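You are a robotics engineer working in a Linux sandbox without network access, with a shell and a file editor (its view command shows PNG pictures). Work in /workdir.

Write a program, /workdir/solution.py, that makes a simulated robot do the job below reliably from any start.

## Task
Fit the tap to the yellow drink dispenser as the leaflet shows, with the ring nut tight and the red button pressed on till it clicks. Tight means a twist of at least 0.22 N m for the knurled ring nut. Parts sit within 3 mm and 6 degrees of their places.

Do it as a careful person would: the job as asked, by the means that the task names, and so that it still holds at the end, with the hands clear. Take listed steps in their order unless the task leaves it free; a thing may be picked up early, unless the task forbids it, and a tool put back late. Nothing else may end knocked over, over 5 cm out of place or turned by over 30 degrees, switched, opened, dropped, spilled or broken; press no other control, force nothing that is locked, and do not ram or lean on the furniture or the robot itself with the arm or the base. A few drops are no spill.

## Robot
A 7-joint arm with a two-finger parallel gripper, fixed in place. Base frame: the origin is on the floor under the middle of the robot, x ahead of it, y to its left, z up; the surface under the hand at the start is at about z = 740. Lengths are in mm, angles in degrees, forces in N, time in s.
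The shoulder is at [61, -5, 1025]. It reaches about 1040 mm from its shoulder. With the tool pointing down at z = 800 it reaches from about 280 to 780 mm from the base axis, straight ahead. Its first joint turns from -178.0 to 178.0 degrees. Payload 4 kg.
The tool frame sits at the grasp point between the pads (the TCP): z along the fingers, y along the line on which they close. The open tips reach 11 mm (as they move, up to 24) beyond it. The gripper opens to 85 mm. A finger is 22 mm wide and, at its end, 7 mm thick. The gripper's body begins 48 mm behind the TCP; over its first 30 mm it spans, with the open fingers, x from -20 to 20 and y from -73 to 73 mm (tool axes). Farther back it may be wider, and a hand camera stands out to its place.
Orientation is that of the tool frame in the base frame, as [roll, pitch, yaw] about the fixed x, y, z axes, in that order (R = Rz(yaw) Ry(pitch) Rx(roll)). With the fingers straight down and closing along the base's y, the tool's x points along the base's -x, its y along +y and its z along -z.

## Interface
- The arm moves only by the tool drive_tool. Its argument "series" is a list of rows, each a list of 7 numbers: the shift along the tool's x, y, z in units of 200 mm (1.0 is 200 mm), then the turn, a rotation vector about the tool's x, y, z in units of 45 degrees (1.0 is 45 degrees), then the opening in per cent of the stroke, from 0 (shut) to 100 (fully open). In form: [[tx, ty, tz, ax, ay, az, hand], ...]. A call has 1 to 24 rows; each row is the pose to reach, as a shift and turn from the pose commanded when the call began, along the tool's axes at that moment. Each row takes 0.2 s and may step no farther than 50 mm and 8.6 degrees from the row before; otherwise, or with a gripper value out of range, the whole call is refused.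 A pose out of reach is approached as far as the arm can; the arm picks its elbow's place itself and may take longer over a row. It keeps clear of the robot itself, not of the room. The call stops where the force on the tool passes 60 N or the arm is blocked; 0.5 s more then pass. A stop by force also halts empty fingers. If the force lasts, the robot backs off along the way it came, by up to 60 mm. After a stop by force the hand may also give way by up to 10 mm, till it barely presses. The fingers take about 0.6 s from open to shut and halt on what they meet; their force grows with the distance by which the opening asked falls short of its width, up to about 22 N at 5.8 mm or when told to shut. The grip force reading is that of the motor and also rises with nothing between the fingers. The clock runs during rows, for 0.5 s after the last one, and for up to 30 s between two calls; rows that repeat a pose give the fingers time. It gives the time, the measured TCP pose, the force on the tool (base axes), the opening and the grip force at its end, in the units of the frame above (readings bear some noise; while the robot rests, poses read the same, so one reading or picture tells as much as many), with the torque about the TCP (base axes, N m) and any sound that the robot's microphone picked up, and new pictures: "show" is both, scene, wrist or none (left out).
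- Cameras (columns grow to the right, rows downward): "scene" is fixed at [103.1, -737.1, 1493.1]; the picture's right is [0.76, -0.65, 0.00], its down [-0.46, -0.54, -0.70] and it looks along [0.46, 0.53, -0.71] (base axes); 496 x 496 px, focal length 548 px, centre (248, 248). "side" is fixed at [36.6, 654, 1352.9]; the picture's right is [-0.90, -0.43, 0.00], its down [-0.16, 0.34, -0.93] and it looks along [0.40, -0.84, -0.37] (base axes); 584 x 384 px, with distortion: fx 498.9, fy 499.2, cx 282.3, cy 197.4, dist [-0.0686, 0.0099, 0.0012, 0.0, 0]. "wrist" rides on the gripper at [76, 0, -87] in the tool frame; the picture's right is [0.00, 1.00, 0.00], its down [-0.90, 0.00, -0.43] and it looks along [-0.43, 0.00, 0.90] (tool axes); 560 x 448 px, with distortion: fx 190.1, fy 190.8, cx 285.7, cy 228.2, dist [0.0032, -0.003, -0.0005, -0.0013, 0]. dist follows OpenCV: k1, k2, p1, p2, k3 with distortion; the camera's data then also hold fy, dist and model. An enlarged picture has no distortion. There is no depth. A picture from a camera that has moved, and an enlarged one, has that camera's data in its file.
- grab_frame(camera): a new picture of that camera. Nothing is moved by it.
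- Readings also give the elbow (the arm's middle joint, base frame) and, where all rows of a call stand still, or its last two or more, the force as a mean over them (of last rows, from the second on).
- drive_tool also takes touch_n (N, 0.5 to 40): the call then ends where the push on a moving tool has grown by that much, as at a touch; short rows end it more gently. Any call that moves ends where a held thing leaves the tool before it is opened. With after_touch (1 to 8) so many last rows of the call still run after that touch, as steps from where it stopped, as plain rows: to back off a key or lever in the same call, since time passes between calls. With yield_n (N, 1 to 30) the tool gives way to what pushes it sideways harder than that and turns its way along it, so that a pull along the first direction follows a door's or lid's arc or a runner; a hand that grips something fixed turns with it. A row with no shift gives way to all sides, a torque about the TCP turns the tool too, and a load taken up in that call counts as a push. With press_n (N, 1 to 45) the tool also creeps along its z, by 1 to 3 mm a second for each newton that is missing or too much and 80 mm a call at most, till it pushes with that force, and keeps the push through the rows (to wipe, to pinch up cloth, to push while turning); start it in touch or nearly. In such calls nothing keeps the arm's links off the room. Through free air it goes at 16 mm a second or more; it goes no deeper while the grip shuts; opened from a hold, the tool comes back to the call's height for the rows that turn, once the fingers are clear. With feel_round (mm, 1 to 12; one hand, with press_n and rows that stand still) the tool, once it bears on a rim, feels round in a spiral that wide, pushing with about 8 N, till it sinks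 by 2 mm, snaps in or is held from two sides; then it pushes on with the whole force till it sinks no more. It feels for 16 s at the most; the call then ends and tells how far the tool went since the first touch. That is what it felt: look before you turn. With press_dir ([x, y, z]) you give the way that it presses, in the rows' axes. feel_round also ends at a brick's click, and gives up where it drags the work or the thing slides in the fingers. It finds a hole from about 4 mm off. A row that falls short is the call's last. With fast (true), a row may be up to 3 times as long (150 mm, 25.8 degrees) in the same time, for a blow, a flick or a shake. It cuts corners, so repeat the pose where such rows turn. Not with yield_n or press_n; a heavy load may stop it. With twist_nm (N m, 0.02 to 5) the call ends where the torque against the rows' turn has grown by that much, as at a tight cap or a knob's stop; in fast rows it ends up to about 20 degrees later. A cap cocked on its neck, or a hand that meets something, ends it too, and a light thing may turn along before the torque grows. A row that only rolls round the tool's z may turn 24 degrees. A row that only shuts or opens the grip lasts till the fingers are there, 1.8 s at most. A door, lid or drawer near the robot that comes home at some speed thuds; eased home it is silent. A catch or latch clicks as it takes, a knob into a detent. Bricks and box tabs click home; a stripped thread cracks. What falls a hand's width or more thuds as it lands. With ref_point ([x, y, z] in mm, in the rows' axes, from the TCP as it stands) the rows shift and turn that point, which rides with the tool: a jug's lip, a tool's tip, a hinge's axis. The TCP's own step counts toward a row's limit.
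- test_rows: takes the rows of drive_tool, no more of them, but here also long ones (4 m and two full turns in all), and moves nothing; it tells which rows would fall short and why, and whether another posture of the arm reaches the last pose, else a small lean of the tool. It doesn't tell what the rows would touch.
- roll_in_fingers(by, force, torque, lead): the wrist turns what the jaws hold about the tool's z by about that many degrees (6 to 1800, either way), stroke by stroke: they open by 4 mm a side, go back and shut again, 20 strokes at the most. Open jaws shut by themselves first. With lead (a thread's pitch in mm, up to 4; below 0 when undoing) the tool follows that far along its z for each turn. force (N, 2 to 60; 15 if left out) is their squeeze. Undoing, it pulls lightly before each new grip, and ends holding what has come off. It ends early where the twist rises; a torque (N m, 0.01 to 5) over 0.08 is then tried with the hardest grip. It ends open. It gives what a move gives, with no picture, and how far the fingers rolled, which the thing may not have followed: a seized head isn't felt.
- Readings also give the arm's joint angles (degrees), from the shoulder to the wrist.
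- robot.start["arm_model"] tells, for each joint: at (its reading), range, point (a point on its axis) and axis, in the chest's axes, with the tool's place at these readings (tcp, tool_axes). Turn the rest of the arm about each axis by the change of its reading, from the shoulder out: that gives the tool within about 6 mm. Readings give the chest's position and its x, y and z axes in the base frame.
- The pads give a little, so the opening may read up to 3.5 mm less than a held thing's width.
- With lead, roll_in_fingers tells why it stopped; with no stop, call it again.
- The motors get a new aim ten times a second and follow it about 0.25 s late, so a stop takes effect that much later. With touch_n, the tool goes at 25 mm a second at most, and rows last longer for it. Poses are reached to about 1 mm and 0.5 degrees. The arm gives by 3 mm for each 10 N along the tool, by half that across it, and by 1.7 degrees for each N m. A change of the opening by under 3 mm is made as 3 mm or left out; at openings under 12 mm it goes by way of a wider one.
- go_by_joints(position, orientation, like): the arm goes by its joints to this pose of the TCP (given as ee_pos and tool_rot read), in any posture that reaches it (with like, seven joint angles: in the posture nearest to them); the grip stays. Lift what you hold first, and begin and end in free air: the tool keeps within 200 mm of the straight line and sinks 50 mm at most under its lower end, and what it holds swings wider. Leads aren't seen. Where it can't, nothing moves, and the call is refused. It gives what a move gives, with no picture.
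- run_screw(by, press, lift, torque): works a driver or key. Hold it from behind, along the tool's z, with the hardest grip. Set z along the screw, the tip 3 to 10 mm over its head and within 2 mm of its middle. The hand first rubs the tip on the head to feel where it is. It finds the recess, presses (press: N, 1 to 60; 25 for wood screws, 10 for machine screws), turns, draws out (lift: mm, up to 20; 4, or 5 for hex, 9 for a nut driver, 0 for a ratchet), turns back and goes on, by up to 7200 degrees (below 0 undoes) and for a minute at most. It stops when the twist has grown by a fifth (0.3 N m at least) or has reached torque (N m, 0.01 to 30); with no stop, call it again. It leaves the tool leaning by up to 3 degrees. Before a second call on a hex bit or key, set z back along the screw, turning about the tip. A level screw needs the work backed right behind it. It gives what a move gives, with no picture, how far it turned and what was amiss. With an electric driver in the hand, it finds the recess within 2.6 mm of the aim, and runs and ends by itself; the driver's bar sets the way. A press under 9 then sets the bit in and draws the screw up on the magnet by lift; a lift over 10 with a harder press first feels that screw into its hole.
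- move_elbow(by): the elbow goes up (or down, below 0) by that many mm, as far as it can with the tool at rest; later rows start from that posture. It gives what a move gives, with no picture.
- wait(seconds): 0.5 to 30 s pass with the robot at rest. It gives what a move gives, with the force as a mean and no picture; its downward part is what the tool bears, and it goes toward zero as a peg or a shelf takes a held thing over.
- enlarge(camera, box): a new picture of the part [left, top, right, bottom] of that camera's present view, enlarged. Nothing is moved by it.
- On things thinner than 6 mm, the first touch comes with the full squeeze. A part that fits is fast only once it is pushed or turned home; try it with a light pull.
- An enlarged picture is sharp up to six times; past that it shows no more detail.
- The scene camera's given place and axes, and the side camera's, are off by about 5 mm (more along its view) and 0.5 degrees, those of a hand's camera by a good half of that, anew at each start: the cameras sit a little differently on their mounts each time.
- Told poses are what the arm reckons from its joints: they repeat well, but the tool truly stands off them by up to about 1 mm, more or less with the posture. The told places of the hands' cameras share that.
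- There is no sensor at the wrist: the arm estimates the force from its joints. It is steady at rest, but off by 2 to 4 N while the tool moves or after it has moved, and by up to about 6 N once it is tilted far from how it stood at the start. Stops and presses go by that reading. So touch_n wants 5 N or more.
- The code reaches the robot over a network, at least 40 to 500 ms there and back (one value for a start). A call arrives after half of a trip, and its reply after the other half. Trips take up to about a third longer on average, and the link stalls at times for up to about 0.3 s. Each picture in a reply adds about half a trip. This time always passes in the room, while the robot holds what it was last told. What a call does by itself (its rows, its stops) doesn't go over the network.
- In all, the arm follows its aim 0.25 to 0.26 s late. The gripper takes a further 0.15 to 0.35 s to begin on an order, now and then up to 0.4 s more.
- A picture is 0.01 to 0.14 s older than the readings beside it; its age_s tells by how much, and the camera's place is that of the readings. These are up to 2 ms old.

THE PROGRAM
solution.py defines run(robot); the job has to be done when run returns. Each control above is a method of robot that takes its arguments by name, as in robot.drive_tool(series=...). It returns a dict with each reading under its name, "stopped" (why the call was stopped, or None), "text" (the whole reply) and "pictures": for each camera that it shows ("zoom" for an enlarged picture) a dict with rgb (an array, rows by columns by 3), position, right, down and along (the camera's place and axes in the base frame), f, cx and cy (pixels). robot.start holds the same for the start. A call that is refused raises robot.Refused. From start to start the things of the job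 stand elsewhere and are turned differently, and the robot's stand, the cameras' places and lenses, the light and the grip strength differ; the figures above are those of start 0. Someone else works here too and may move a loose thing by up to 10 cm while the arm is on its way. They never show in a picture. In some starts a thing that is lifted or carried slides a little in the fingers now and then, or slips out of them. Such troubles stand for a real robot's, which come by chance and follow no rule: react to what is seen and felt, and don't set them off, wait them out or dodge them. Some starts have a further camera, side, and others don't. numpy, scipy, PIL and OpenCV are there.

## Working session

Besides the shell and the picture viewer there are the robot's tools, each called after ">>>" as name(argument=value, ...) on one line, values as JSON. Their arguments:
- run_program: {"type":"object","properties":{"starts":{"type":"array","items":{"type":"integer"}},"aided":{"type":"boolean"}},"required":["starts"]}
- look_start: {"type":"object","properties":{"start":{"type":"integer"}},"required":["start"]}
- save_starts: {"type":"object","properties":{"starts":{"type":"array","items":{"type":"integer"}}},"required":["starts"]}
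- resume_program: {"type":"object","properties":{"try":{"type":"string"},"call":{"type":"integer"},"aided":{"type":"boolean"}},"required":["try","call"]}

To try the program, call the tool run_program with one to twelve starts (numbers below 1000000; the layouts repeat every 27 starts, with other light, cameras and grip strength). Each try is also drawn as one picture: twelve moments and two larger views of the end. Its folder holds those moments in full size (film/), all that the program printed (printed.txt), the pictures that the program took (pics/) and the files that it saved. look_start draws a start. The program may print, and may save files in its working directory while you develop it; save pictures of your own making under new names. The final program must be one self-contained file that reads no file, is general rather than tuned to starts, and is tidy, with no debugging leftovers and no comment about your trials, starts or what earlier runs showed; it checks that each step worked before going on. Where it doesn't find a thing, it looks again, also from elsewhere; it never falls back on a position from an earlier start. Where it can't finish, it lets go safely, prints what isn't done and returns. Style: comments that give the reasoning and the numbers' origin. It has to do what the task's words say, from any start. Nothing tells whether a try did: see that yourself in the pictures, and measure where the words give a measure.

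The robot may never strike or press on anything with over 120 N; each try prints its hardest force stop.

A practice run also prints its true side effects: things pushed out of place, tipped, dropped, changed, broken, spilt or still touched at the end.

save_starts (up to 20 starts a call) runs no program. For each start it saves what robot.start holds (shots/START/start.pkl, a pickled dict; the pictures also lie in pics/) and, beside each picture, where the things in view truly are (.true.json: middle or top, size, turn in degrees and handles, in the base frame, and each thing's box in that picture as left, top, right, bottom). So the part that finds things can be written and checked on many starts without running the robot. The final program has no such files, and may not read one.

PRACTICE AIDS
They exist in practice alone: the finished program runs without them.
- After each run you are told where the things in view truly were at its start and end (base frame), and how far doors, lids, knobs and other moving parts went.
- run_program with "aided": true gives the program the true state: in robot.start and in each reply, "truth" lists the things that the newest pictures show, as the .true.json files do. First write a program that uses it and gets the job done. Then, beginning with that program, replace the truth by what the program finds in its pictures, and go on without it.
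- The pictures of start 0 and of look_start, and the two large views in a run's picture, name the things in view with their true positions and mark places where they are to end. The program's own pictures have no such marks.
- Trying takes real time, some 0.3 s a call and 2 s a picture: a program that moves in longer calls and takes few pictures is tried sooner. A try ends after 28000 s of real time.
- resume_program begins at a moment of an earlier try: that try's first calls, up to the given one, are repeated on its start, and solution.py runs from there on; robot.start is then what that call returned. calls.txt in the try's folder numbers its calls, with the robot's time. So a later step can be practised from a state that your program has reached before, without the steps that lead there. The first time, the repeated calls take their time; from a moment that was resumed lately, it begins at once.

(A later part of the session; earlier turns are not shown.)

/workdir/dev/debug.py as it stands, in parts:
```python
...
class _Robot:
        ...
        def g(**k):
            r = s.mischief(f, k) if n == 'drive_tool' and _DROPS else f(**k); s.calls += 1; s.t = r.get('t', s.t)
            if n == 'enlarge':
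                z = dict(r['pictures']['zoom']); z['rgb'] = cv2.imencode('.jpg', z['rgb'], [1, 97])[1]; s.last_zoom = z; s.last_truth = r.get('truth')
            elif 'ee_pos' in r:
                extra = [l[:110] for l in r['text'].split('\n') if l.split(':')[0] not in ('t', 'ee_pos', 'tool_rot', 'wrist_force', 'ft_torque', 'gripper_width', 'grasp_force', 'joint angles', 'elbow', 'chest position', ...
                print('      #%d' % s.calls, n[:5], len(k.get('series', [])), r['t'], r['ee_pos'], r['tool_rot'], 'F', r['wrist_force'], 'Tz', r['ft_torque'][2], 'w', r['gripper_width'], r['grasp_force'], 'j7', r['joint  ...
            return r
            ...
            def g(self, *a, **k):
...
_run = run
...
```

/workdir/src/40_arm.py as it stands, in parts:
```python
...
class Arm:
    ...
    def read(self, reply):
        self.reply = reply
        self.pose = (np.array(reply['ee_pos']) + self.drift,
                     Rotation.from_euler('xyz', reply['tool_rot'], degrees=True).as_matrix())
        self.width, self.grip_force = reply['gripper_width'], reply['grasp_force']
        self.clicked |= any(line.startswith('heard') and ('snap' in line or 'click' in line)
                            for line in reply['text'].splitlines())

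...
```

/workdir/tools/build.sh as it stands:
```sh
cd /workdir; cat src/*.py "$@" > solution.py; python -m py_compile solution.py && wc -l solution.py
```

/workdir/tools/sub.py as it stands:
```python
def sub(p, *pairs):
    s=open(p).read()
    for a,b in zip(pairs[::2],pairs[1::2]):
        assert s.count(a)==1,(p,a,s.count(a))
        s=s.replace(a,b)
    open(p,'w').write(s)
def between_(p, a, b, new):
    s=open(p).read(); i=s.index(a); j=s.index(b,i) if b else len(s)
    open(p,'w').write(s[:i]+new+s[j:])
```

```bash
cd /workdir && sed -n 330,610p src/60_job.py; cat dev/dragtest.py dev/edgetest.py dev/walltest.py dev/debug.py
```

```text
    def holds(self):
        """Whether the part is still in the fingers. They are given time to shut if it has just left them."""
        if self.held:
            self.arm.grip(self.part.squeeze)
            if not self.gripping():
                self.held, self.last = None, self.arm.pose[0]
                self.bench.upset.add(self.part)
        return bool(self.held)

    def inspect(self):
        """Measure how the part sits in the fingers. False if it isn't to be seen there."""
        arm, part = self.arm, self.part
        if not self.gripping():
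            return False
        view = arm.look(placed(joined(arm.pose, self.held), part.shape.middle), 110 if part is SPOUT_PART else 90)
        place, axes = known = joined(arm.pose, self.held)
        across = arm.pose[1][:, 1]
        # Rubber is flattened between the pads, which themselves give by 1.1 mm.
        squash = np.eye(3) - np.outer(across, across) * max(1 - (arm.width + 1.1) / part.width, 0) * (part.squeeze > 0)
        # The pads let it slide along them and pitch between them; a spout can also roll like a wheel.
        turns = [across * 4] + [axes[:, 2] * 2] * (part is SPOUT_PART)
        gripped, found = Z * np.mean(part.band), []
        for pitches, within in (((0, 7, -7), 8), ((0, 15, -15, 30, -30), 15)):
            for pitch in pitches if best_of(found)[0] < 0.6 else ():
                pitched = squash @ turn(across * pitch) @ axes
                near = placed(known, gripped) - pitched @ gripped
                for _, start in sweep(view, part.core, pitched, near[2], near, within):
                    start = self.bench.aim_nozzle(view, start) if part is SPOUT_PART else start
                    score, pose = fit([view], part.shape, start, free_shifts(view, start[0]), turns)
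                    # Other circles, its own or the stub's, fit fairly well too, so a large change has to fit better.
                    shift = np.linalg.norm(placed(pose, gripped) - placed(known, gripped))
                    found.append((score - 0.008 * shift - 0.004 * between(pose[1][:, 2], axes[:, 2]), pose))
        score, pose = best_of(found)
        if score < 0.36:
            return False
        pose = pose[0], np.linalg.solve(squash, pose[1])
        # One picture gives the distance only to 1 or 2 mm and the pitch to 2 degrees. So long as the part
        # shows no sign of having slid, these are averaged with what was known.
        before, now = part.middle(known), part.middle(pose)
        ray, turned = unit(now - view.eye), turn_from(axes, pose[1])
        slid = np.linalg.norm(np.cross(now - before, ray)) > 1.2 or np.linalg.norm(turned) > 4
        self.sightings = 1 if slid else self.sightings + 1
        axes = turn(turned / self.sightings) @ axes
        middle = now - ray * ((now - before) @ ray) * (1 - 1 / self.sightings)
        self.held = joined(inverse(arm.pose), (middle - axes @ part.core.middle, axes))
        return True

    def let_go(self):
        """Open the fingers and draw them up, off the part."""
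        self.arm.grip(self.part.width + 8)
        self.held, self.last = None, self.arm.pose[0]
        self.arm.shift(Z * 40, step=12)

    def set_down(self):
        """Put the held part on a free place, upright if the hand can lean that far, to take it better."""
        arm, bench, part = self.arm, self.bench, self.part
        goal = self.choose_parking(self.held) or self.grasps[-1]  # if no place is free, back where it was taken
        arm.travel(raised(goal, bench.safe - goal[0][2]), bench.safe)
        if not self.holds():
            return
        arm.feel(raised(goal, 8), force=9, step=8)
        if self.holds():
            self.lower(goal, 2)
        if self.holds():
            bench.loose[part] = joined(arm.pose, self.held)
            bench.upset.add(part)
            self.let_go()

    # Fitting a part

    def place(self):
        """Bring the held part down on the stub till it rests. False if it is lost or won't go on."""
        arm, bench, part = self.arm, self.bench, self.part
        lift, twist = part.entry - part.seat + 6, None

        def goal():
            return self.inspect() and self.placement(self.held, twist)

        seat = self.placement(self.held)
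        for _ in range(4):
            if not seat:
                break
            twist = arm.polar(seat)[3]
            # Stand off, so that the part doesn't hide the stub. It is carried no higher than needed.
            aside = seat[0] + Z * (lift + 6) - 62 * unit(seat[1][:, 0] * [1, 1, 0]), seat[1]
            arrived = arm.travel(aside, aside[0][2] + 4)
            seat = goal()
            if not seat or not arrived:
                continue
            view = arm.look(bench.stub[0] - Z * 20, 130, [placed(joined(arm.pose, self.held), part.shape.points)])
            if not bench.measure_stub(view):
                self.rise()
                bench.find_dispenser()
                seat = self.placement(self.held)
                continue
            seat = self.placement(self.held, twist)
            if seat:
                arm.settle(raised(seat, lift))
                seat = goal()
            if seat:
                arm.settle(raised(seat, lift - 3))
                arm.clicked = False
                # The nut stops where its thread begins, 4 mm up, and the button 1 mm up.
                rests = self.lower(seat, 6.5 if part is NUT_PART else 3)
                if not self.holds():
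                    break
                if rests:
                    return True
                arm.move(raised(seat, lift), step=10)
                seat = self.placement(self.held)
        return False

    def on_stub(self):
        """The part's pose if it is on the stub, home or not, or else None.

        It has play there, which one view would take for height, so there is one from above and one aslant."""
        arm, bench, part = self.arm, self.bench, self.part
        twist = np.clip(arm.polar(arm.aim)[3], -140, 140)
        for twist in (twist, twist - np.copysign(100, twist)):
            over = bench.stub[0] + Z * 55, pointing_down(heading(bench.stub[0] - arm.shoulder) + twist)
            arm.travel(over, over[0][2])
            arm.grip(70)
            views = [arm.look(bench.stub[0] - Z * 20, 130)]
            arm.shift(-70 * arm.aim[1][:, 0])
            views.append(arm.look(bench.stub[0] - Z * 20, 130))
            bench.fitted[part] = part.seat
            seen = bench.measure_stub(views[1])
            del bench.fitted[part]
            if not (seen or bench.measure_stub(views[1])):
                bench.find_dispenser()
                continue
            pose = bench.on_stub(views, part)
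            if pose:
                return pose
        return None

    def within(self, pose, height):
        """Whether a part on the stub is less than this over its seat, and, if it is the spout, between the ribs."""
        return (bool(pose) and pose[0][2] < self.bench.top + self.part.seat + height
                and between(pose[1][:, 0], self.bench.stub[1][:, 0]) < 12)

    def tighten(self):
        """Screw the nut down. True once it has taken well over 0.22 N m."""
        arm, bench = self.arm, self.bench
        azimuth = heading(bench.stub[0] - arm.shoulder)
        wound = pointing_down(azimuth + 145)
        arm.opening = 48
        arm.travel((bench.stub[0] + Z * 35, wound), bench.top + 50)
        # The fingertips go to the nut's lower half, 8 mm over the spout's nozzle.
        if arm.feel((bench.stub[0] + Z * 3.5, wound), force=9):
            return False
        for _ in range(7):  # it runs free for about three turns, and a stroke is 290 degrees
            if not arm.move((bench.stub[0] + Z * 3.5, wound)):
                return False
            if not bench.measure_stub(arm.look(bench.stub[0] - Z * 20, 130), within=4):
                return False
            arm.settle((bench.stub[0] + Z * 3.5, wound))
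            arm.grip(0)
            if abs(arm.width - 35) > 3:
                arm.grip(48)
                return False
            if self.stroke(azimuth):
                return True
        return False

    def stroke(self, azimuth):
        """Turn the gripped nut as far as the wrist goes, and let go. True if it became tight on the way."""
        arm = self.arm
        # The dispenser turns along on the table at 0.25 N m; pressed down by 10 N it bears about 0.4.
        pressed = self.bench.stub[0] - Z * 2.5
        arm.move((pressed, pointing_down(azimuth + 145)))
        # The torque shows in its reading and in the hand's lag, 1.7 degrees for each N m. Each scatters by
        # 0.08 N m and has an offset that drifts, so their mean is compared with what it was lately.
        rises, twist, tight = [0], 145, False
        while twist > -145 and not tight:
            # From free to tight takes about 20 degrees, and what is turned beyond that turns the dispenser. So the
            # steps get shorter near the end of the thread's three turns, and short at any sign of a rise.
            rising = len(rises) == 1 or rises[-1] > 0.12 or sum(rises[-4:]) / 4 > 0.09
            step = 4 if rising else 16 if self.screwed < 1000 else 8
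            twist, self.screwed = twist - step, self.screwed + step
            axes = pointing_down(azimuth + twist)
            if not arm.move((pressed, axes)):
                break
            torque = (arm.reply['ft_torque'][2] + turn_from(axes, arm.pose[1])[2] / 1.7) / 2
            rises.append(torque - np.median(self.torques[-24:]))
            if not rising or self.screwed < 1000:
                self.torques.append(torque)
            # A weak grip climbs over the knurls, which are 30 degrees apart. The torque then peaks at 0.3 or more,
            # and the nut keeps that peak, while the mean stays lower.
            tight = any(sum(rises[-steps:]) / steps > least for steps, least in ((3, 0.3), (6, 0.23), (10, 0.16)))
        if tight:  # one more short step, as a margin for the scatter
            arm.move((pressed, pointing_down(azimuth + twist - 4)))
        arm.move((pressed + Z * 5, arm.pose[1]))
        arm.grip(48)
        return tight

    def press_button(self):
        """Press on the button with the shut fingertips, harder each time, till it has clicked."""
        arm, bench = self.arm, self.bench
        top = bench.stub[0] + Z * (BUTTON_PART.seat + 23 + tip(0))
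        over = top + Z * 8, arm.aim[1]
        arm.move(raised(over, 14))
        arm.grip(0)
        for force in (15, 22, 32):
            arm.settle(over)
            arm.feel(raised(over, -12 - force), force=force, step=1.5)  # the arm gives 0.8 mm for each newton
            arm.move(over, step=10)
            if arm.clicked:
                break
        return arm.clicked

    def drive_home(self):
        """Tighten the nut or press the button that rests on the stub. True if that worked and it is at its seat."""
        self.bench.fitted[self.part] = self.part.seat + 2
        done = self.tighten() if self.part is NUT_PART else self.press_button()
        del self.bench.fitted[self.part]
        return done and self.within(self.on_stub(), 3)

    def retake(self, pose):
        """Take a part that sits wrongly on the stub off it again."""
        grasp = self.choose_grasp(pose)
        return bool(grasp) and self.hover(grasp, self.part.width + 12) and self.take(pose, grasp)

    def fit_part(self, part):
        """Whatever befalls the part, look where it is and take the next step from there."""
        bench = self.bench
        self.part, self.grasps, self.pushes, self.misses, self.lost = part, [], [], 0, False
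        self.arm.clicked, bench.leads = False, []
        self.last = self.vacated[-1] if self.vacated else bench.stub[0] + Z * FLOOR
        drives = 0
        for _ in range(24):  # turning a part over takes three or four of these steps
            near = part not in bench.loose and np.linalg.norm(self.last - bench.stub[0]) < 150
            pose = self.on_stub() if near else None
            # The nut looks the same either way up, but upside down it slides past the thread instead of resting on it.
            if part is NUT_PART and not drives and self.within(pose, 2):
                pose = part.turned_over(pose)
            if part in (NUT_PART, BUTTON_PART) and self.within(pose, 7):
                home, drives = self.drive_home(), drives + 1
            else:
                home = self.within(pose, 5)  # heights are measured to 2 mm; a part that is caught is 9 or more too high
                if not home and (self.retake(pose) if pose else self.pick()) and self.place():
                    self.let_go()
                elif self.holds():
                    self.set_down()
            if home:
                bench.fitted[part] = part.seat
                return
            if drives == 3:
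                break
        raise Trouble(f'the {part.name} will not go on')

    def withdraw(self):
        """Leave nothing in the fingers, and take the hand clear."""
        try:
            if self.holds():
                self.set_down()
        finally:
            self.rise(self.bench.safe + 40)


def run(robot):
    job = Job(robot)
    try:
        job.get_ready()
        for part in PARTS:
            job.fit_part(part)
        print('The tap is fitted.')
    except Exception as trouble:  # whatever went wrong, the hand still has to let go safely
        left = ', '.join(part.name for part in PARTS if part not in job.bench.fitted)
        print(f'Not finished: {trouble}. Still to be fitted: {left}.')
    try:
        job.withdraw()
    except (Trouble, robot.Refused) as trouble:
        print(f'The hand could not be cleared: {trouble}.')

_cg = Job.choose_grasp; _once = set()
def _cg2(self, pose, *a, **k):
    if self.part not in _once and self.part is not STEM_PART:
        _once.add(self.part); return None
    return _cg(self, pose, *a, **k)
Job.choose_grasp = _cg2


# ---- dev: lay the spout on edge once
_EDGE = [True]
_cg, _cp, _pl, _fp, _lg = Job.choose_grasp, Job.choose_parking, Job.place, Job.fit_part, Job.let_go
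def _cg2(self, pose, board=(), present=None):
    if self.part is SPOUT_PART and _EDGE:
        G = self.ranked_grasps(pose, self.neighbours(pose, board), (-55, -35, 35, 55), present)
        G = [g for g in G if (joined(inverse(g), pose)[1][:, 0] @ Z) < 0 and self.parkings(joined(inverse(g), pose), 90)]
        return G[0]
    return _cg(self, pose, board, present)
def _cp2(self, held):
    if self.part is SPOUT_PART and _EDGE:
        return self.parkings(held, 90)[0]
    return _cp(self, held)
def _pl2(self):
    return False if self.part is SPOUT_PART and _EDGE else _pl(self)
def _lg2(self):
    if self.part is SPOUT_PART and _EDGE:
        _EDGE.pop(); arm = self.arm; pose = joined(arm.pose, self.held); mid = self.part.middle(pose)
        _lg(self); side = unit(np.cross(pose[1][:, 2], Z)); side *= np.sign(side @ (mid - arm.shoulder) * -1) or 1
        ax = pointing_down(heading(mid - arm.shoulder) + 90); arm.opening = 0
        a = mid - side * 26 + Z * (26 + tip(0))
        arm.travel((a + Z * 30, ax), self.bench.safe); arm.move((a, ax), step=8); arm.move((a + side * 48, ax), step=4); arm.shift(Z * 60)
        del self.bench.loose[self.part]; self.last = mid
        return
    _lg(self)
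def _fp2(self, part):
    if part is NUT_PART: raise Trouble('test over')
    return _fp(self, part)
Job.choose_grasp, Job.choose_parking, Job.place, Job.fit_part, Job.let_go = _cg2, _cp2, _pl2, _fp2, _lg2

_place0 = Job.place; _walled = set(); _rng = np.random.default_rng()
def _place1(self):
    if self.part in _walled: return _place0(self)
    _walled.add(self.part)
    arm, b = self.arm, self.bench
    for _ in range(100):
        side = _rng.integers(3); d = _rng.uniform(20, 32)
        p = (52 + d, _rng.uniform(-70, 70)) if side == 0 else (_rng.uniform(-70, 50), (72 + d) * (-1) ** side)
        at = placed(b.stub, np.array([*p, DECK + 25]))
        axes = pointing_down(heading(at - arm.shoulder) + _rng.uniform(-120, 120))
        goal = at - joined((np.zeros(3), axes), self.held)[0], axes
        if arm.comes_down_to(goal, b.safe) and self.gap(goal, 70, b.obstacles(self.part), 700) > 3 and arm.polar(goal)[1] < 600: break
    else: return _place0(self)
    arm.travel(goal, b.safe); arm.grip(self.part.width + 14); arm.grip(self.part.squeeze); self.holds()
    T = [t for c in ('scene', 'wrist') for t in arm.robot.r.grab_frame(camera=c).get('truth', []) if t['name'].split()[-1] == self.part.name.split()[-1]]
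    _STORY.append('WALL(%s)' % (T and '%s t%s' % ([int(c) for c in placed(inverse(b.stub), np.array(T[0]['centre']))], T[0]['tilt']))); print('  DROP', _STORY[-1])
    return False
Job.place = _place1


# ---- development wrapper (not part of the final program)
import pickle as _pk, time as _time, traceback as _tb
from PIL import Image as _Im
np.set_printoptions(suppress=True, precision=2, linewidth=200)
import builtins as _bi
_F = open('trace.txt', 'w')
def print(*a):
    _bi.print(*a, file=_F); _F.flush()
    if str(a[0]).startswith(('The ', 'Not ')): _bi.print(*a)
_STORY = []; _TINT = []; _LOG = []; _ERR = []; _SHEET = []
def _name(shape):
    for n in ('SEAL', 'SPOUT', 'NUT', 'STEM', 'BUTTON', 'HOLDER'):
        if shape.solids[0] is globals()[n].solids[0]: return n.lower()
    return 'stub'
def _draw(view, shape, pose, text):
    s = view.scale(pose[0]); k = 3.2 / s
    c = view.project(pose[0] + pose[1] @ (shape.middle if _name(shape) != 'stub' else -Z * 15))
    M = np.array([[k, 0, 128 - k * c[0]], [0, k, 128 - k * c[1]]])
    im = cv2.warpAffine(view.rgb.astype(np.uint8), M, (256, 256), flags=cv2.INTER_CUBIC)
    P, _ = shape.outline(pose, view, 3.0)
    for u in np.round(view.project(placed(pose, P)) @ M[:, :2].T + M[:, 2]).astype(int):
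        if 0 <= u[0] < 256 and 0 <= u[1] < 256: im[u[1], u[0]] = (0, 255, 0)
    cv2.putText(im, text, (2, 12), 0, .42, (255, 255, 0), 1)
    _SHEET.append(im)
_fit = fit
def fit(views, shape, pose, *a, **k):
    s, p = _fit(views, shape, pose, *a, **k)
    v = views[0]
    if _QUIET[0] <= 0:
        _draw(v, shape, p, '%d %s %.2f z%.1f' % (getattr(v, 'n', -1), _name(shape), s, p[0][2]))
        print('    fit', getattr(v, 'n', -1), _name(shape), '%.2f' % s, p[0], 'tilt %.1f' % between(p[1][:, 2], Z), 'yaw %.1f' % heading(p[1][:, 0]))
    return s, p
_QUIET = [0]
_look = Arm.look
def _look2(self, point, span, blockers=()):
    v = _look(self, point, span, blockers); v.n = len(_LOG)
    _LOG.append(dict(picture=self.robot.last_zoom, mount=self.mount.copy(), free=cv2.imencode('.png', v.free)[1], pose=self.pose, width=self.width, point=np.array(point), truth=self.robot.last_truth, bench=(_JOB[0].bench.stub, _JOB[0].bench.top, _JOB[0].bench.white), part=_JOB[0].part.name))
    return v
Arm.look = _look2
_DROPS = list(globals().get('_DROPS', [])); _JOB = []
class _Robot:
    def mischief(s, f, k):
        job = _JOB[0]; rows = np.array(k['series'])
        if not job.held or job.part.name not in _DROPS: s.due = None; return f(**k)
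        if s.due is None: s.due = s.t + s.rng.uniform(*globals().get('_WHEN', (3, 10)))
        n = int((s.due - s.t) / 0.2)
        if n >= len(rows) or not rows[:, :6].any(): return f(**k)
        n = max(n, 1); _DROPS.remove(job.part.name); s.due = None
        rows = np.vstack([rows[:n], rows[n - 1:n], rows[n - 1:n]]); rows[n:, 6] = (job.part.width + 7) / 0.85
        r = dict(f(**dict(k, series=rows.tolist()))); r['stopped'] = 'dropped'
        s.r.drive_tool(series=[[0] * 6 + [job.arm.opening / 0.85]] * 8); r['gripper_width'] = job.arm.opening; r['grasp_force'] = 0.1
        T = [t for c in ('scene', 'wrist') for t in s.r.grab_frame(camera=c).get('truth', []) if t['name'].split()[-1] == job.part.name.split()[-1]]
        _STORY.append('DROP(z%.0f %s)' % (r['ee_pos'][2], T and '%s t%s' % ([int(c) for c in T[0]['centre']], T[0]['tilt']))); print('  DROP', _STORY[-1])
        return r
    def __init__(s, r): s.r = r; s.start = r.start; s.Refused = r.Refused; s.calls = 0; s.last_truth = None; s.t = 0; s.due = None; s.rng = np.random.default_rng(int(abs(r.start['pictures']['scene']['position'][0]) * 1000))
    def __getattr__(s, n):
        f = getattr(s.r, n)
        def g(**k):
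            r = s.mischief(f, k) if n == 'drive_tool' and _DROPS else f(**k); s.calls += 1; s.t = r.get('t', s.t)
            if n == 'enlarge':
                z = dict(r['pictures']['zoom']); z['rgb'] = cv2.imencode('.jpg', z['rgb'], [1, 97])[1]; s.last_zoom = z; s.last_truth = r.get('truth')
            elif 'ee_pos' in r:
                extra = [l[:110] for l in r['text'].split('\n') if l.split(':')[0] not in ('t', 'ee_pos', 'tool_rot', 'wrist_force', 'ft_torque', 'gripper_width', 'grasp_force', 'joint angles', 'elbow', 'chest position', 'chest axes', 'mean force') and not l.startswith('joints allow')]
                print('      #%d' % s.calls, n[:5], len(k.get('series', [])), r['t'], r['ee_pos'], r['tool_rot'], 'F', r['wrist_force'], 'Tz', r['ft_torque'][2], 'w', r['gripper_width'], r['grasp_force'], 'j7', r['joint angles'][6], *extra)
            return r
        return g
def _trace(cls, *names):
    for n in names:
        def wrap_(f, n=n):
            def g(self, *a, **k):
                print('  >', n, *[x.name for x in a if isinstance(x, Part)], self.part.name if isinstance(self, Job) else '', '#%d' % self.arm.robot.calls)
                q = n in ('calibrate', 'touch_stub'); _QUIET[0] += q
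                try: r = f(self, *a, **k)
                finally: _QUIET[0] -= q
                if n in ('find_dispenser', 'calibrate', 'measure_stub'): print('  <', n, r, self.stub[0], '%.1f' % heading(self.stub[1][:, 0]), self.arm.mount if n == 'calibrate' else '')
                elif n == 'inspect': print('  <', n, r, *([self.held[0], 'axis', self.held[1][:, 2].round(3), 'x', self.held[1][:, 0], 'n', self.sightings] if r else []))
                elif n == 'survey': print('  <', {p.name: q[0].round(1).tolist() for p, q in self.loose.items()})
                elif n in ('confirm', 'search'): print('  <', n, r, *([self.loose[a[0]][0], 'axis', self.loose[a[0]][1][:, 2]] if a[0] in self.loose else []))
                elif n == 'choose_grasp' and r: print('  <', n, r[0], 'polar', self.arm.polar(r)[3:], 'pitch %.0f' % between(r[1][:, 2], -a[0][1][:, 2]))
                elif n == 'on_stub' and r: print('  <', n, r[0] - self.bench.stub[0] - Z * self.part.seat, '%.1f' % between(r[1][:, 0], self.bench.stub[1][:, 0]))
                elif n == 'choose_push' and r: print('  <', n, r[0][0], r[1][0], self.arm.polar(r[0])[3:])
                else: print('  <', n, r)
                if isinstance(self, Job) and n in ('pick', 'push', 'place', 'set_down', 'on_stub', 'drive_home', 'retake'): _STORY.append(n + ('' if r or n == 'set_down' else '!'))
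                if n == 'fit_part': _STORY.append('|')
                return r
            return g
        if hasattr(cls, n): setattr(cls, n, wrap_(getattr(cls, n)))
_trace(Bench, 'find_dispenser', 'touch_stub', 'calibrate', 'measure_stub', 'survey', 'confirm', 'search')
if 'Job' in globals(): _trace(Job, *[n for n in vars(Job) if not n.startswith('_') and callable(vars(Job)[n]) and n not in ('placement', 'ways_out', 'pads_on', 'gap', 'ranked_grasps', 'rests', 'parkings', 'choose_parking', 'neighbours', 'lower', 'holds', 'let_go', 'gripping', 'within', 'rise')])
_init = Job.__init__
def _init2(self, robot): _JOB.append(self); _init(self, robot)
Job.__init__ = _init2
_LAST = [[]]; _best = best_of
def best_of(found):
    _LAST[0] = found; return _best(found)
_spot = Bench.spot
def _spot2(self, views, part, *a, **k):
    _QUIET[0] += 1
    try: r = _spot(self, views, part, *a, **k)
    finally: _QUIET[0] -= 1
    sc = [(s, p) for s, p in sorted(_LAST[0], key=lambda f: -f[0]) if p]
    if sc: print('    spot', [v.n for v in views], part.name, *['%.2f@%.0f%s' % (s, between(p[1][:, 2], Z), part.middle(p).round().astype(int)) for s, p in sc[:3]])
    if sc and len(views) > 1:
        for v in views: _draw(v, part.shape, sc[0][1], '%d %s %.2f' % (v.n, part.name, sc[0][0]))
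    return r
Bench.spot = _spot2
_run = run
def run(robot):
    t = _time.time(); r = _Robot(robot)
    try: _run(r)
    except Exception as e: print(_tb.format_exc()); _ERR.append(repr(e))
    _pk.dump(_LOG, open('log.pkl', 'wb'))
    for i in range(0, len(_SHEET), 42):
        ims = _SHEET[i:i + 42]
        ims += [ims[0] * 0] * (-len(ims) % 7)
        _Im.fromarray(np.vstack([np.hstack(ims[j:j + 7]) for j in range(0, len(ims), 7)])).save('fits%d.jpg' % (i // 42), quality=90)
    _bi.print(' '.join(_STORY).replace('pick place on_stub |', 'ok').replace('pick place on_stub on_stub drive_home |', 'ok'))
    _bi.print(*_ERR, 'END real %.0f s, %d calls, %d looks' % (_time.time() - t, r.calls, len(_LOG)))
```

```bash
cd /workdir && python - <<'E'
exec(open('tools/sub.py').read())
sub('dev/debug.py', "        def g(**k):\n", "        def g(**k):\n            if _time.time() - _T0[0] > globals().get('_CAP', 1100): raise _Cap()\n",
 "class _Robot:\n", "class _Cap(BaseException): pass\n_T0 = [0]\nclass _Robot:\n",
 "    t = _time.time(); r = _Robot(robot)\n    try: _run(r)\n", "    t = _T0[0] = _time.time(); r = _Robot(robot)\n    try: _run(r)\n    except _Cap: _ERR.append('CAP')\n")
E
sh tools/build.sh dev/dragtest.py dev/debug.py
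```

```text
1716 solution.py
```

>>> run_program(starts=[140,142,144,145,149,162], aided=true)

```text
start 140: the program ran to its end; ended at 845 s after 359 calls; force stops 0; side effects: none; picture: runs/044_start140/film.png
truly, at the start (base frame, mm): drink dispenser middle [322.0, -486.0, 840.0], turned -89.0 degrees; tap seal middle [107.0, -590.0, 752.0], turned -136.0 degrees; tap spout middle [133.0, -648.0, 758.0], turned -136.0 degrees; valve stem middle [74.0, -766.0, 760.0], turned 31.0 degrees; knurled ring nut middle [3.0, -709.0, 747.0], turned -90.0 degrees; tap button middle [191.0, -678.0, 759.0], turned -136.0 degrees
truly, at the end (base frame, mm): drink dispenser middle [326.0, -488.0, 840.0], turned -92.0 degrees; tap seal middle [323.0, -573.0, 891.0], turned -118.0 degrees; tap spout middle [322.0, -587.0, 905.0], turned -93.0 degrees; valve stem middle [322.0, -573.0, 930.0], turned 49.0 degrees; knurled ring nut middle [322.0, -573.0, 922.0], turned -4.0 degrees; tap button middle [191.0, -678.0, 759.0], turned -136.0 degrees; tap parts board middle [122.0, -661.0, 752.0], turned -136.0 degrees; dispenser leaflet middle [486.0, -754.0, 873.0], turned -133.0 degrees
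truly, parts that move: brown mailer front wall turns from 90 (shut) to 0 (open) degrees: 0 at the start, 0 to 0 on the way, 0 at the end; brown mailer left front ear turns from 90 (shut) to 0 (open) degrees: -0 at the start, -0 to -0 on the way, -0 at the end
push! pick! ok push! pick! ok push! pick! ok ok
CAP END real 1102 s, 359 calls, 79 looks

start 142: the program ran to its end; ended at 805 s after 283 calls; force stops 0; side effects: tap nut is still touched; picture: runs/044_start142/film.png
truly, at the start (base frame, mm): drink dispenser middle [258.0, -404.0, 840.0], turned -105.0 degrees; tap seal middle [21.0, -516.0, 752.0], turned -136.0 degrees; tap spout middle [47.0, -575.0, 758.0], turned -136.0 degrees; valve stem middle [-11.0, -695.0, 760.0], turned 13.0 degrees; knurled ring nut middle [-14.0, -623.0, 755.0], turned 144.0 degrees; tap button middle [105.0, -605.0, 759.0], turned -136.0 degrees; tap parts board middle [37.0, -588.0, 752.0], turned -136.0 degrees; dispenser leaflet middle [338.0, -739.0, 873.0], turned -144.0 degrees
truly, at the end (base frame, mm): drink dispenser middle [257.0, -404.0, 840.0], turned -105.0 degrees; tap seal middle [235.0, -487.0, 891.0], turned -56.0 degrees; tap spout middle [232.0, -500.0, 905.0], turned -105.0 degrees; valve stem middle [-11.0, -695.0, 760.0], turned 13.0 degrees; knurled ring nut middle [235.0, -487.0, 924.0], turned -74.0 degrees; tap button middle [93.0, -580.0, 759.0], turned -136.0 degrees; dispenser leaflet middle [338.0, -739.0, 873.0], turned -144.0 degrees; tap parts board middle [23.0, -563.0, 752.0], turned -136.0 degrees
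push! pick! pick! ok push! pick! ok push! pick! pick place on_stub
CAP END real 1101 s, 283 calls, 68 looks

start 144: the program ran to its end; ended at 832 s after 371 calls; force stops 0; side effects: none; picture: runs/044_start144/film.png
truly, at the start (base frame, mm): drink dispenser middle [459.0, -67.0, 840.0], turned -47.0 degrees; tap seal middle [385.0, -296.0, 752.0], turned -95.0 degrees; tap spout middle [443.0, -323.0, 758.0], turned -95.0 degrees; valve stem middle [499.0, -471.0, 760.0], turned -106.0 degrees; knurled ring nut middle [393.0, -464.0, 747.0], turned 60.0 degrees; tap button middle [509.0, -357.0, 759.0], turned 126.0 degrees
truly, at the end (base frame, mm): drink dispenser middle [460.0, -67.0, 840.0], turned -47.0 degrees; tap seal middle [518.0, -130.0, 891.0], turned -178.0 degrees; tap spout middle [528.0, -139.0, 905.0], turned -47.0 degrees; valve stem middle [518.0, -129.0, 930.0], turned 157.0 degrees; knurled ring nut middle [517.0, -129.0, 922.0], turned -30.0 degrees; tap button middle [488.0, -374.0, 759.0], turned 129.0 degrees; tap parts board middle [421.0, -360.0, 752.0], turned -92.0 degrees; dispenser leaflet middle [772.0, -144.0, 873.0], turned -92.0 degrees; small burner board middle [515.0, -420.0, 344.0], turned -90.0 degrees
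push! pick! ok push! pick! ok push! pick! ok ok
CAP END real 1101 s, 371 calls, 79 looks

start 145: the program ran to its end; ended at 637 s after 187 calls; force stops 0; side effects: none; picture: runs/044_start145/film.png
truly, at the start (base frame, mm): drink dispenser middle [265.0, -489.0, 840.0], turned -48.0 degrees; tap seal middle [93.0, -520.0, 752.0], turned -135.0 degrees; tap spout middle [119.0, -578.0, 758.0], turned -135.0 degrees; valve stem middle [38.0, -692.0, 760.0], turned -136.0 degrees; knurled ring nut middle [3.0, -659.0, 747.0], turned -46.0 degrees; tap button middle [165.0, -622.0, 759.0], turned 172.0 degrees; tap parts board middle [109.0, -590.0, 752.0], turned -135.0 degrees
truly, at the end (base frame, mm): drink dispenser middle [265.0, -489.0, 840.0], turned -48.0 degrees; tap seal middle [321.0, -552.0, 891.0], turned 92.0 degrees; tap spout middle [331.0, -562.0, 905.0], turned -44.0 degrees; valve stem middle [38.0, -692.0, 760.0], turned -136.0 degrees; knurled ring nut middle [-30.0, -627.0, 747.0], turned -48.0 degrees; tap button middle [165.0, -622.0, 759.0], turned 172.0 degrees; tap parts board middle [109.0, -591.0, 752.0], turned -135.0 degrees
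truly, parts that move: brown mailer right front ear turns from 90 (shut) to 0 (open) degrees: -0 at the start, -0 to -0 on the way, -0 at the end; brown mailer front wall turns from 90 (shut) to 0 (open) degrees: 0 at the start, 0 to 0 on the way, 0 at the end; brown mailer left front ear turns from 90 (shut) to 0 (open) degrees: -0 at the start, -0 to -0 on the way, -0 at the end
push! pick! pick place! ok push! pick! ok push! pick!
CAP END real 1103 s, 187 calls, 61 looks

start 149: the program ran to its end; ended at 787 s after 245 calls; force stops 0; side effects: none; picture: runs/044_start149/film.png
truly, at the start (base frame, mm): drink dispenser middle [437.0, -488.0, 840.0], turned -118.0 degrees; tap seal middle [199.0, -555.0, 752.0], turned -135.0 degrees; tap spout middle [146.0, -606.0, 758.0], turned 149.0 degrees; valve stem middle [100.0, -704.0, 760.0], turned 7.0 degrees; knurled ring nut middle [160.0, -786.0, 747.0], turned -68.0 degrees; tap button middle [270.0, -662.0, 759.0], turned -59.0 degrees
truly, at the end (base frame, mm): drink dispenser middle [503.0, -483.0, 840.0], turned -118.0 degrees; tap seal middle [463.0, -560.0, 891.0], turned 96.0 degrees; tap spout middle [457.0, -571.0, 905.0], turned -117.0 degrees; valve stem middle [100.0, -704.0, 760.0], turned 7.0 degrees; knurled ring nut middle [464.0, -559.0, 926.0], turned -84.0 degrees; tap button middle [281.0, -636.0, 759.0], turned -62.0 degrees; dispenser leaflet middle [511.0, -815.0, 873.0], turned -124.0 degrees; tap parts board middle [229.0, -597.0, 752.0], turned -138.0 degrees
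push! pick! ok push! pick! ok push! pick! pick place on_stub
CAP END real 1103 s, 245 calls, 74 looks

start 162: the program ran to its end; ended at 688 s after 221 calls; force stops 0; side effects: none; picture: runs/044_start162/film.png
truly, at the start (base frame, mm): drink dispenser middle [531.0, -186.0, 840.0], turned -47.0 degrees; tap seal middle [434.0, -384.0, 752.0], turned 113.0 degrees; tap spout middle [493.0, -424.0, 758.0], turned -90.0 degrees; valve stem middle [438.0, -568.0, 760.0], turned -109.0 degrees; knurled ring nut middle [496.0, -561.0, 747.0], turned 153.0 degrees; tap button middle [555.0, -402.0, 759.0], turned -90.0 degrees; tap parts board middle [495.0, -440.0, 752.0], turned -90.0 degrees
truly, at the end (base frame, mm): drink dispenser middle [573.0, -131.0, 840.0], turned -47.0 degrees; tap seal middle [632.0, -194.0, 891.0], turned -172.0 degrees; tap spout middle [642.0, -204.0, 905.0], turned -47.0 degrees; valve stem middle [438.0, -568.0, 760.0], turned -109.0 degrees; knurled ring nut middle [541.0, -560.0, 747.0], turned 154.0 degrees; tap button middle [553.0, -402.0, 759.0], turned -89.0 degrees; tap parts board middle [494.0, -441.0, 752.0], turned -89.0 degrees; dispenser leaflet middle [819.0, -319.0, 873.0], turned -97.0 degrees
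push! pick! pick place! ok push! pick! ok push! pick!
CAP END real 1102 s, 221 calls, 73 looks
```

```bash
cd /workdir; nproc; uptime; grep -n -A14 "> push" runs/044_start142/trace.txt | cut -c1-200 | head -120
```

```text
2
 14:58:18 up 16:15,  0 users,  load average: 1.69, 3.74, 3.36
53:  > push seal #36
54-      #37 drive 9 78.8 [-42.3, -545.6, 1040.5] [-179.8, -0.1, -154.7] F [-0.5, 0.4, -1.0] Tz -0.04 w 85.1 0.1 j7 -46.6
55-    spot [16] spout 0.86@0[  56 -566  758]
56-    spot [16] button 0.87@0[ 105 -606  760]
57-    spot [16] ring nut 0.83@0[ -14 -624  755]
58-  > choose_push seal #38
59-  < choose_push [  18.49 -512.92  777.87] [  -6.01 -470.49  777.87] [-145.37   14.77  -21.39]
60-  > hover seal #38
61-      #39 drive 14 100.7 [18.9, -511.8, 1028.9] [179.9, 25.9, 120.0] F [-0.8, 0.2, -0.1] Tz 0.12 w 0.0 22.8 j7 -111.2
62-      #40 drive 20 107.8 [18.2, -511.2, 872.3] [179.8, 25.8, 120.0] F [0.2, 1.2, -0.6] Tz 0.17 w 0.0 22.5 j7 -85.9
63-      #41 drive 6 110.5 [18.3, -511.3, 833.4] [179.9, 25.9, 120.0] F [0.3, 1.4, -1.3] Tz 0.02 w 0.0 22.5 j7 -77.7
64-  < hover True
65-      #42 drive 20 115.3 [17.8, -511.5, 778.5] [179.9, 25.9, 120.0] F [0.4, 1.5, -0.8] Tz 0.09 w 0.0 22.3 j7 -62.7
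66-      #43 drive 2 116.5 [17.8, -511.5, 778.6] [179.9, 25.9, 120.0] F [0.4, 1.5, -0.7] Tz 0.1 w 0.0 22.4 j7 -62.7
67-      #44 drive 18 121.0 [-6.2, -470.7, 783.2] [-179.9, 26.3, 120.1] F [0.7, -1.4, 8.0] Tz 0.06 w 0.0 22.4 j7 -51.2
--
201:  > push spout #106
202-      #107 drive 9 351.7 [-16.0, -578.1, 1039.0] [-179.8, 0.1, -147.5] F [-0.4, -1.2, -1.0] Tz 0.06 w 85.1 0.0 j7 -43.8
203-    spot [37] button 0.84@0[  92 -581  760]
204-    spot [37] holder 0.83@0[  36 -632  756]
205-  > choose_push spout #108
206-  < choose_push [  39.73 -538.26  789.87] [   5.09 -503.62  789.87] [-132.84   19.06  -17.68]
207-  > hover spout #108
208-      #109 drive 13 361.4 [39.3, -537.3, 1027.2] [179.8, 26.2, 134.7] F [-0.3, 1.0, -0.3] Tz 0.07 w 0.0 21.2 j7 -99.9
209-      #110 drive 20 368.6 [40.4, -537.3, 868.1] [179.8, 26.2, 134.8] F [-0.7, 1.4, -0.7] Tz 0.1 w 0.0 20.7 j7 -80.0
210-      #111 drive 4 370.7 [40.2, -536.8, 843.3] [179.8, 26.2, 134.8] F [-0.3, 1.0, 0.4] Tz 0.02 w 0.0 20.7 j7 -76.1
211-  < hover True
212-      #112 drive 20 375.6 [39.9, -537.8, 789.4] [179.9, 26.2, 134.8] F [-0.3, 0.7, 0.1] Tz 0.11 w 0.0 20.3 j7 -67.3
213-      #113 drive 2 376.8 [40.0, -537.8, 789.4] [179.9, 26.2, 134.8] F [-0.3, 0.6, 0.1] Tz 0.12 w 0.0 20.8 j7 -67.2
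214-      #114 drive 18 381.2 [5.6, -502.9, 788.8] [179.9, 26.2, 134.8] F [-0.4, 0.2, -1.3] Tz 0.09 w 0.0 21.0 j7 -59.6
215-      #115 drive 2 382.4 [7.8, -504.7, 789.0] [179.9, 26.2, 134.8] F [0.2, 0.6, -0.2] Tz 0.01 w 0.0 20.8 j7 -60.5
--
314:  > push ring nut #157
315-      #158 drive 9 520.4 [-80.7, -624.1, 1040.3] [179.9, 0.1, -145.8] F [0.6, 0.0, 0.1] Tz 0.12 w 84.8 0.1 j7 -39.6
316-    spot [52] button 0.84@0[  92 -581  760]
317-    spot [52] holder 0.81@0[  36 -632  756]
318-    spot [52] valve stem 0.65@0[ -11 -695  760]
319-  > choose_push ring nut #159
320-  < choose_push [ -24.67 -595.92  783.87] [  -0.17 -553.48  783.87] [-21.92  -9.7  -24.12]
321-  > hover ring nut #159
322-      #160 drive 8 536.0 [-24.0, -595.4, 1028.6] [179.9, -26.0, -120.1] F [-0.5, 0.7, -0.5] Tz 0.06 w 0.0 20.3 j7 -29.0
323-      #161 drive 20 543.2 [-24.2, -594.9, 870.3] [179.8, -26.0, -120.1] F [-0.9, 0.5, -0.1] Tz 0.22 w 0.0 20.0 j7 -32.1
324-      #162 drive 5 545.5 [-24.3, -595.3, 839.3] [179.8, -26.0, -120.1] F [-1.2, 1.5, -0.7] Tz 0.32 w 0.0 20.5 j7 -32.6
325-  < hover True
326-      #163 drive 20 550.3 [-24.5, -595.2, 784.0] [179.8, -26.0, -120.1] F [-0.3, 0.6, -0.3] Tz 0.07 w 0.0 19.4 j7 -33.3
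327-      #164 drive 2 551.5 [-24.5, -595.3, 784.2] [179.9, -26.0, -120.1] F [-0.3, 0.6, -0.2] Tz 0.06 w 0.0 20.4 j7 -33.3
328-      #165 drive 18 555.9 [0.0, -553.1, 784.1] [179.8, -26.0, -120.1] F [-0.3, 0.4, -1.3] Tz 0.03 w 0.0 19.8 j7 -35.6
```

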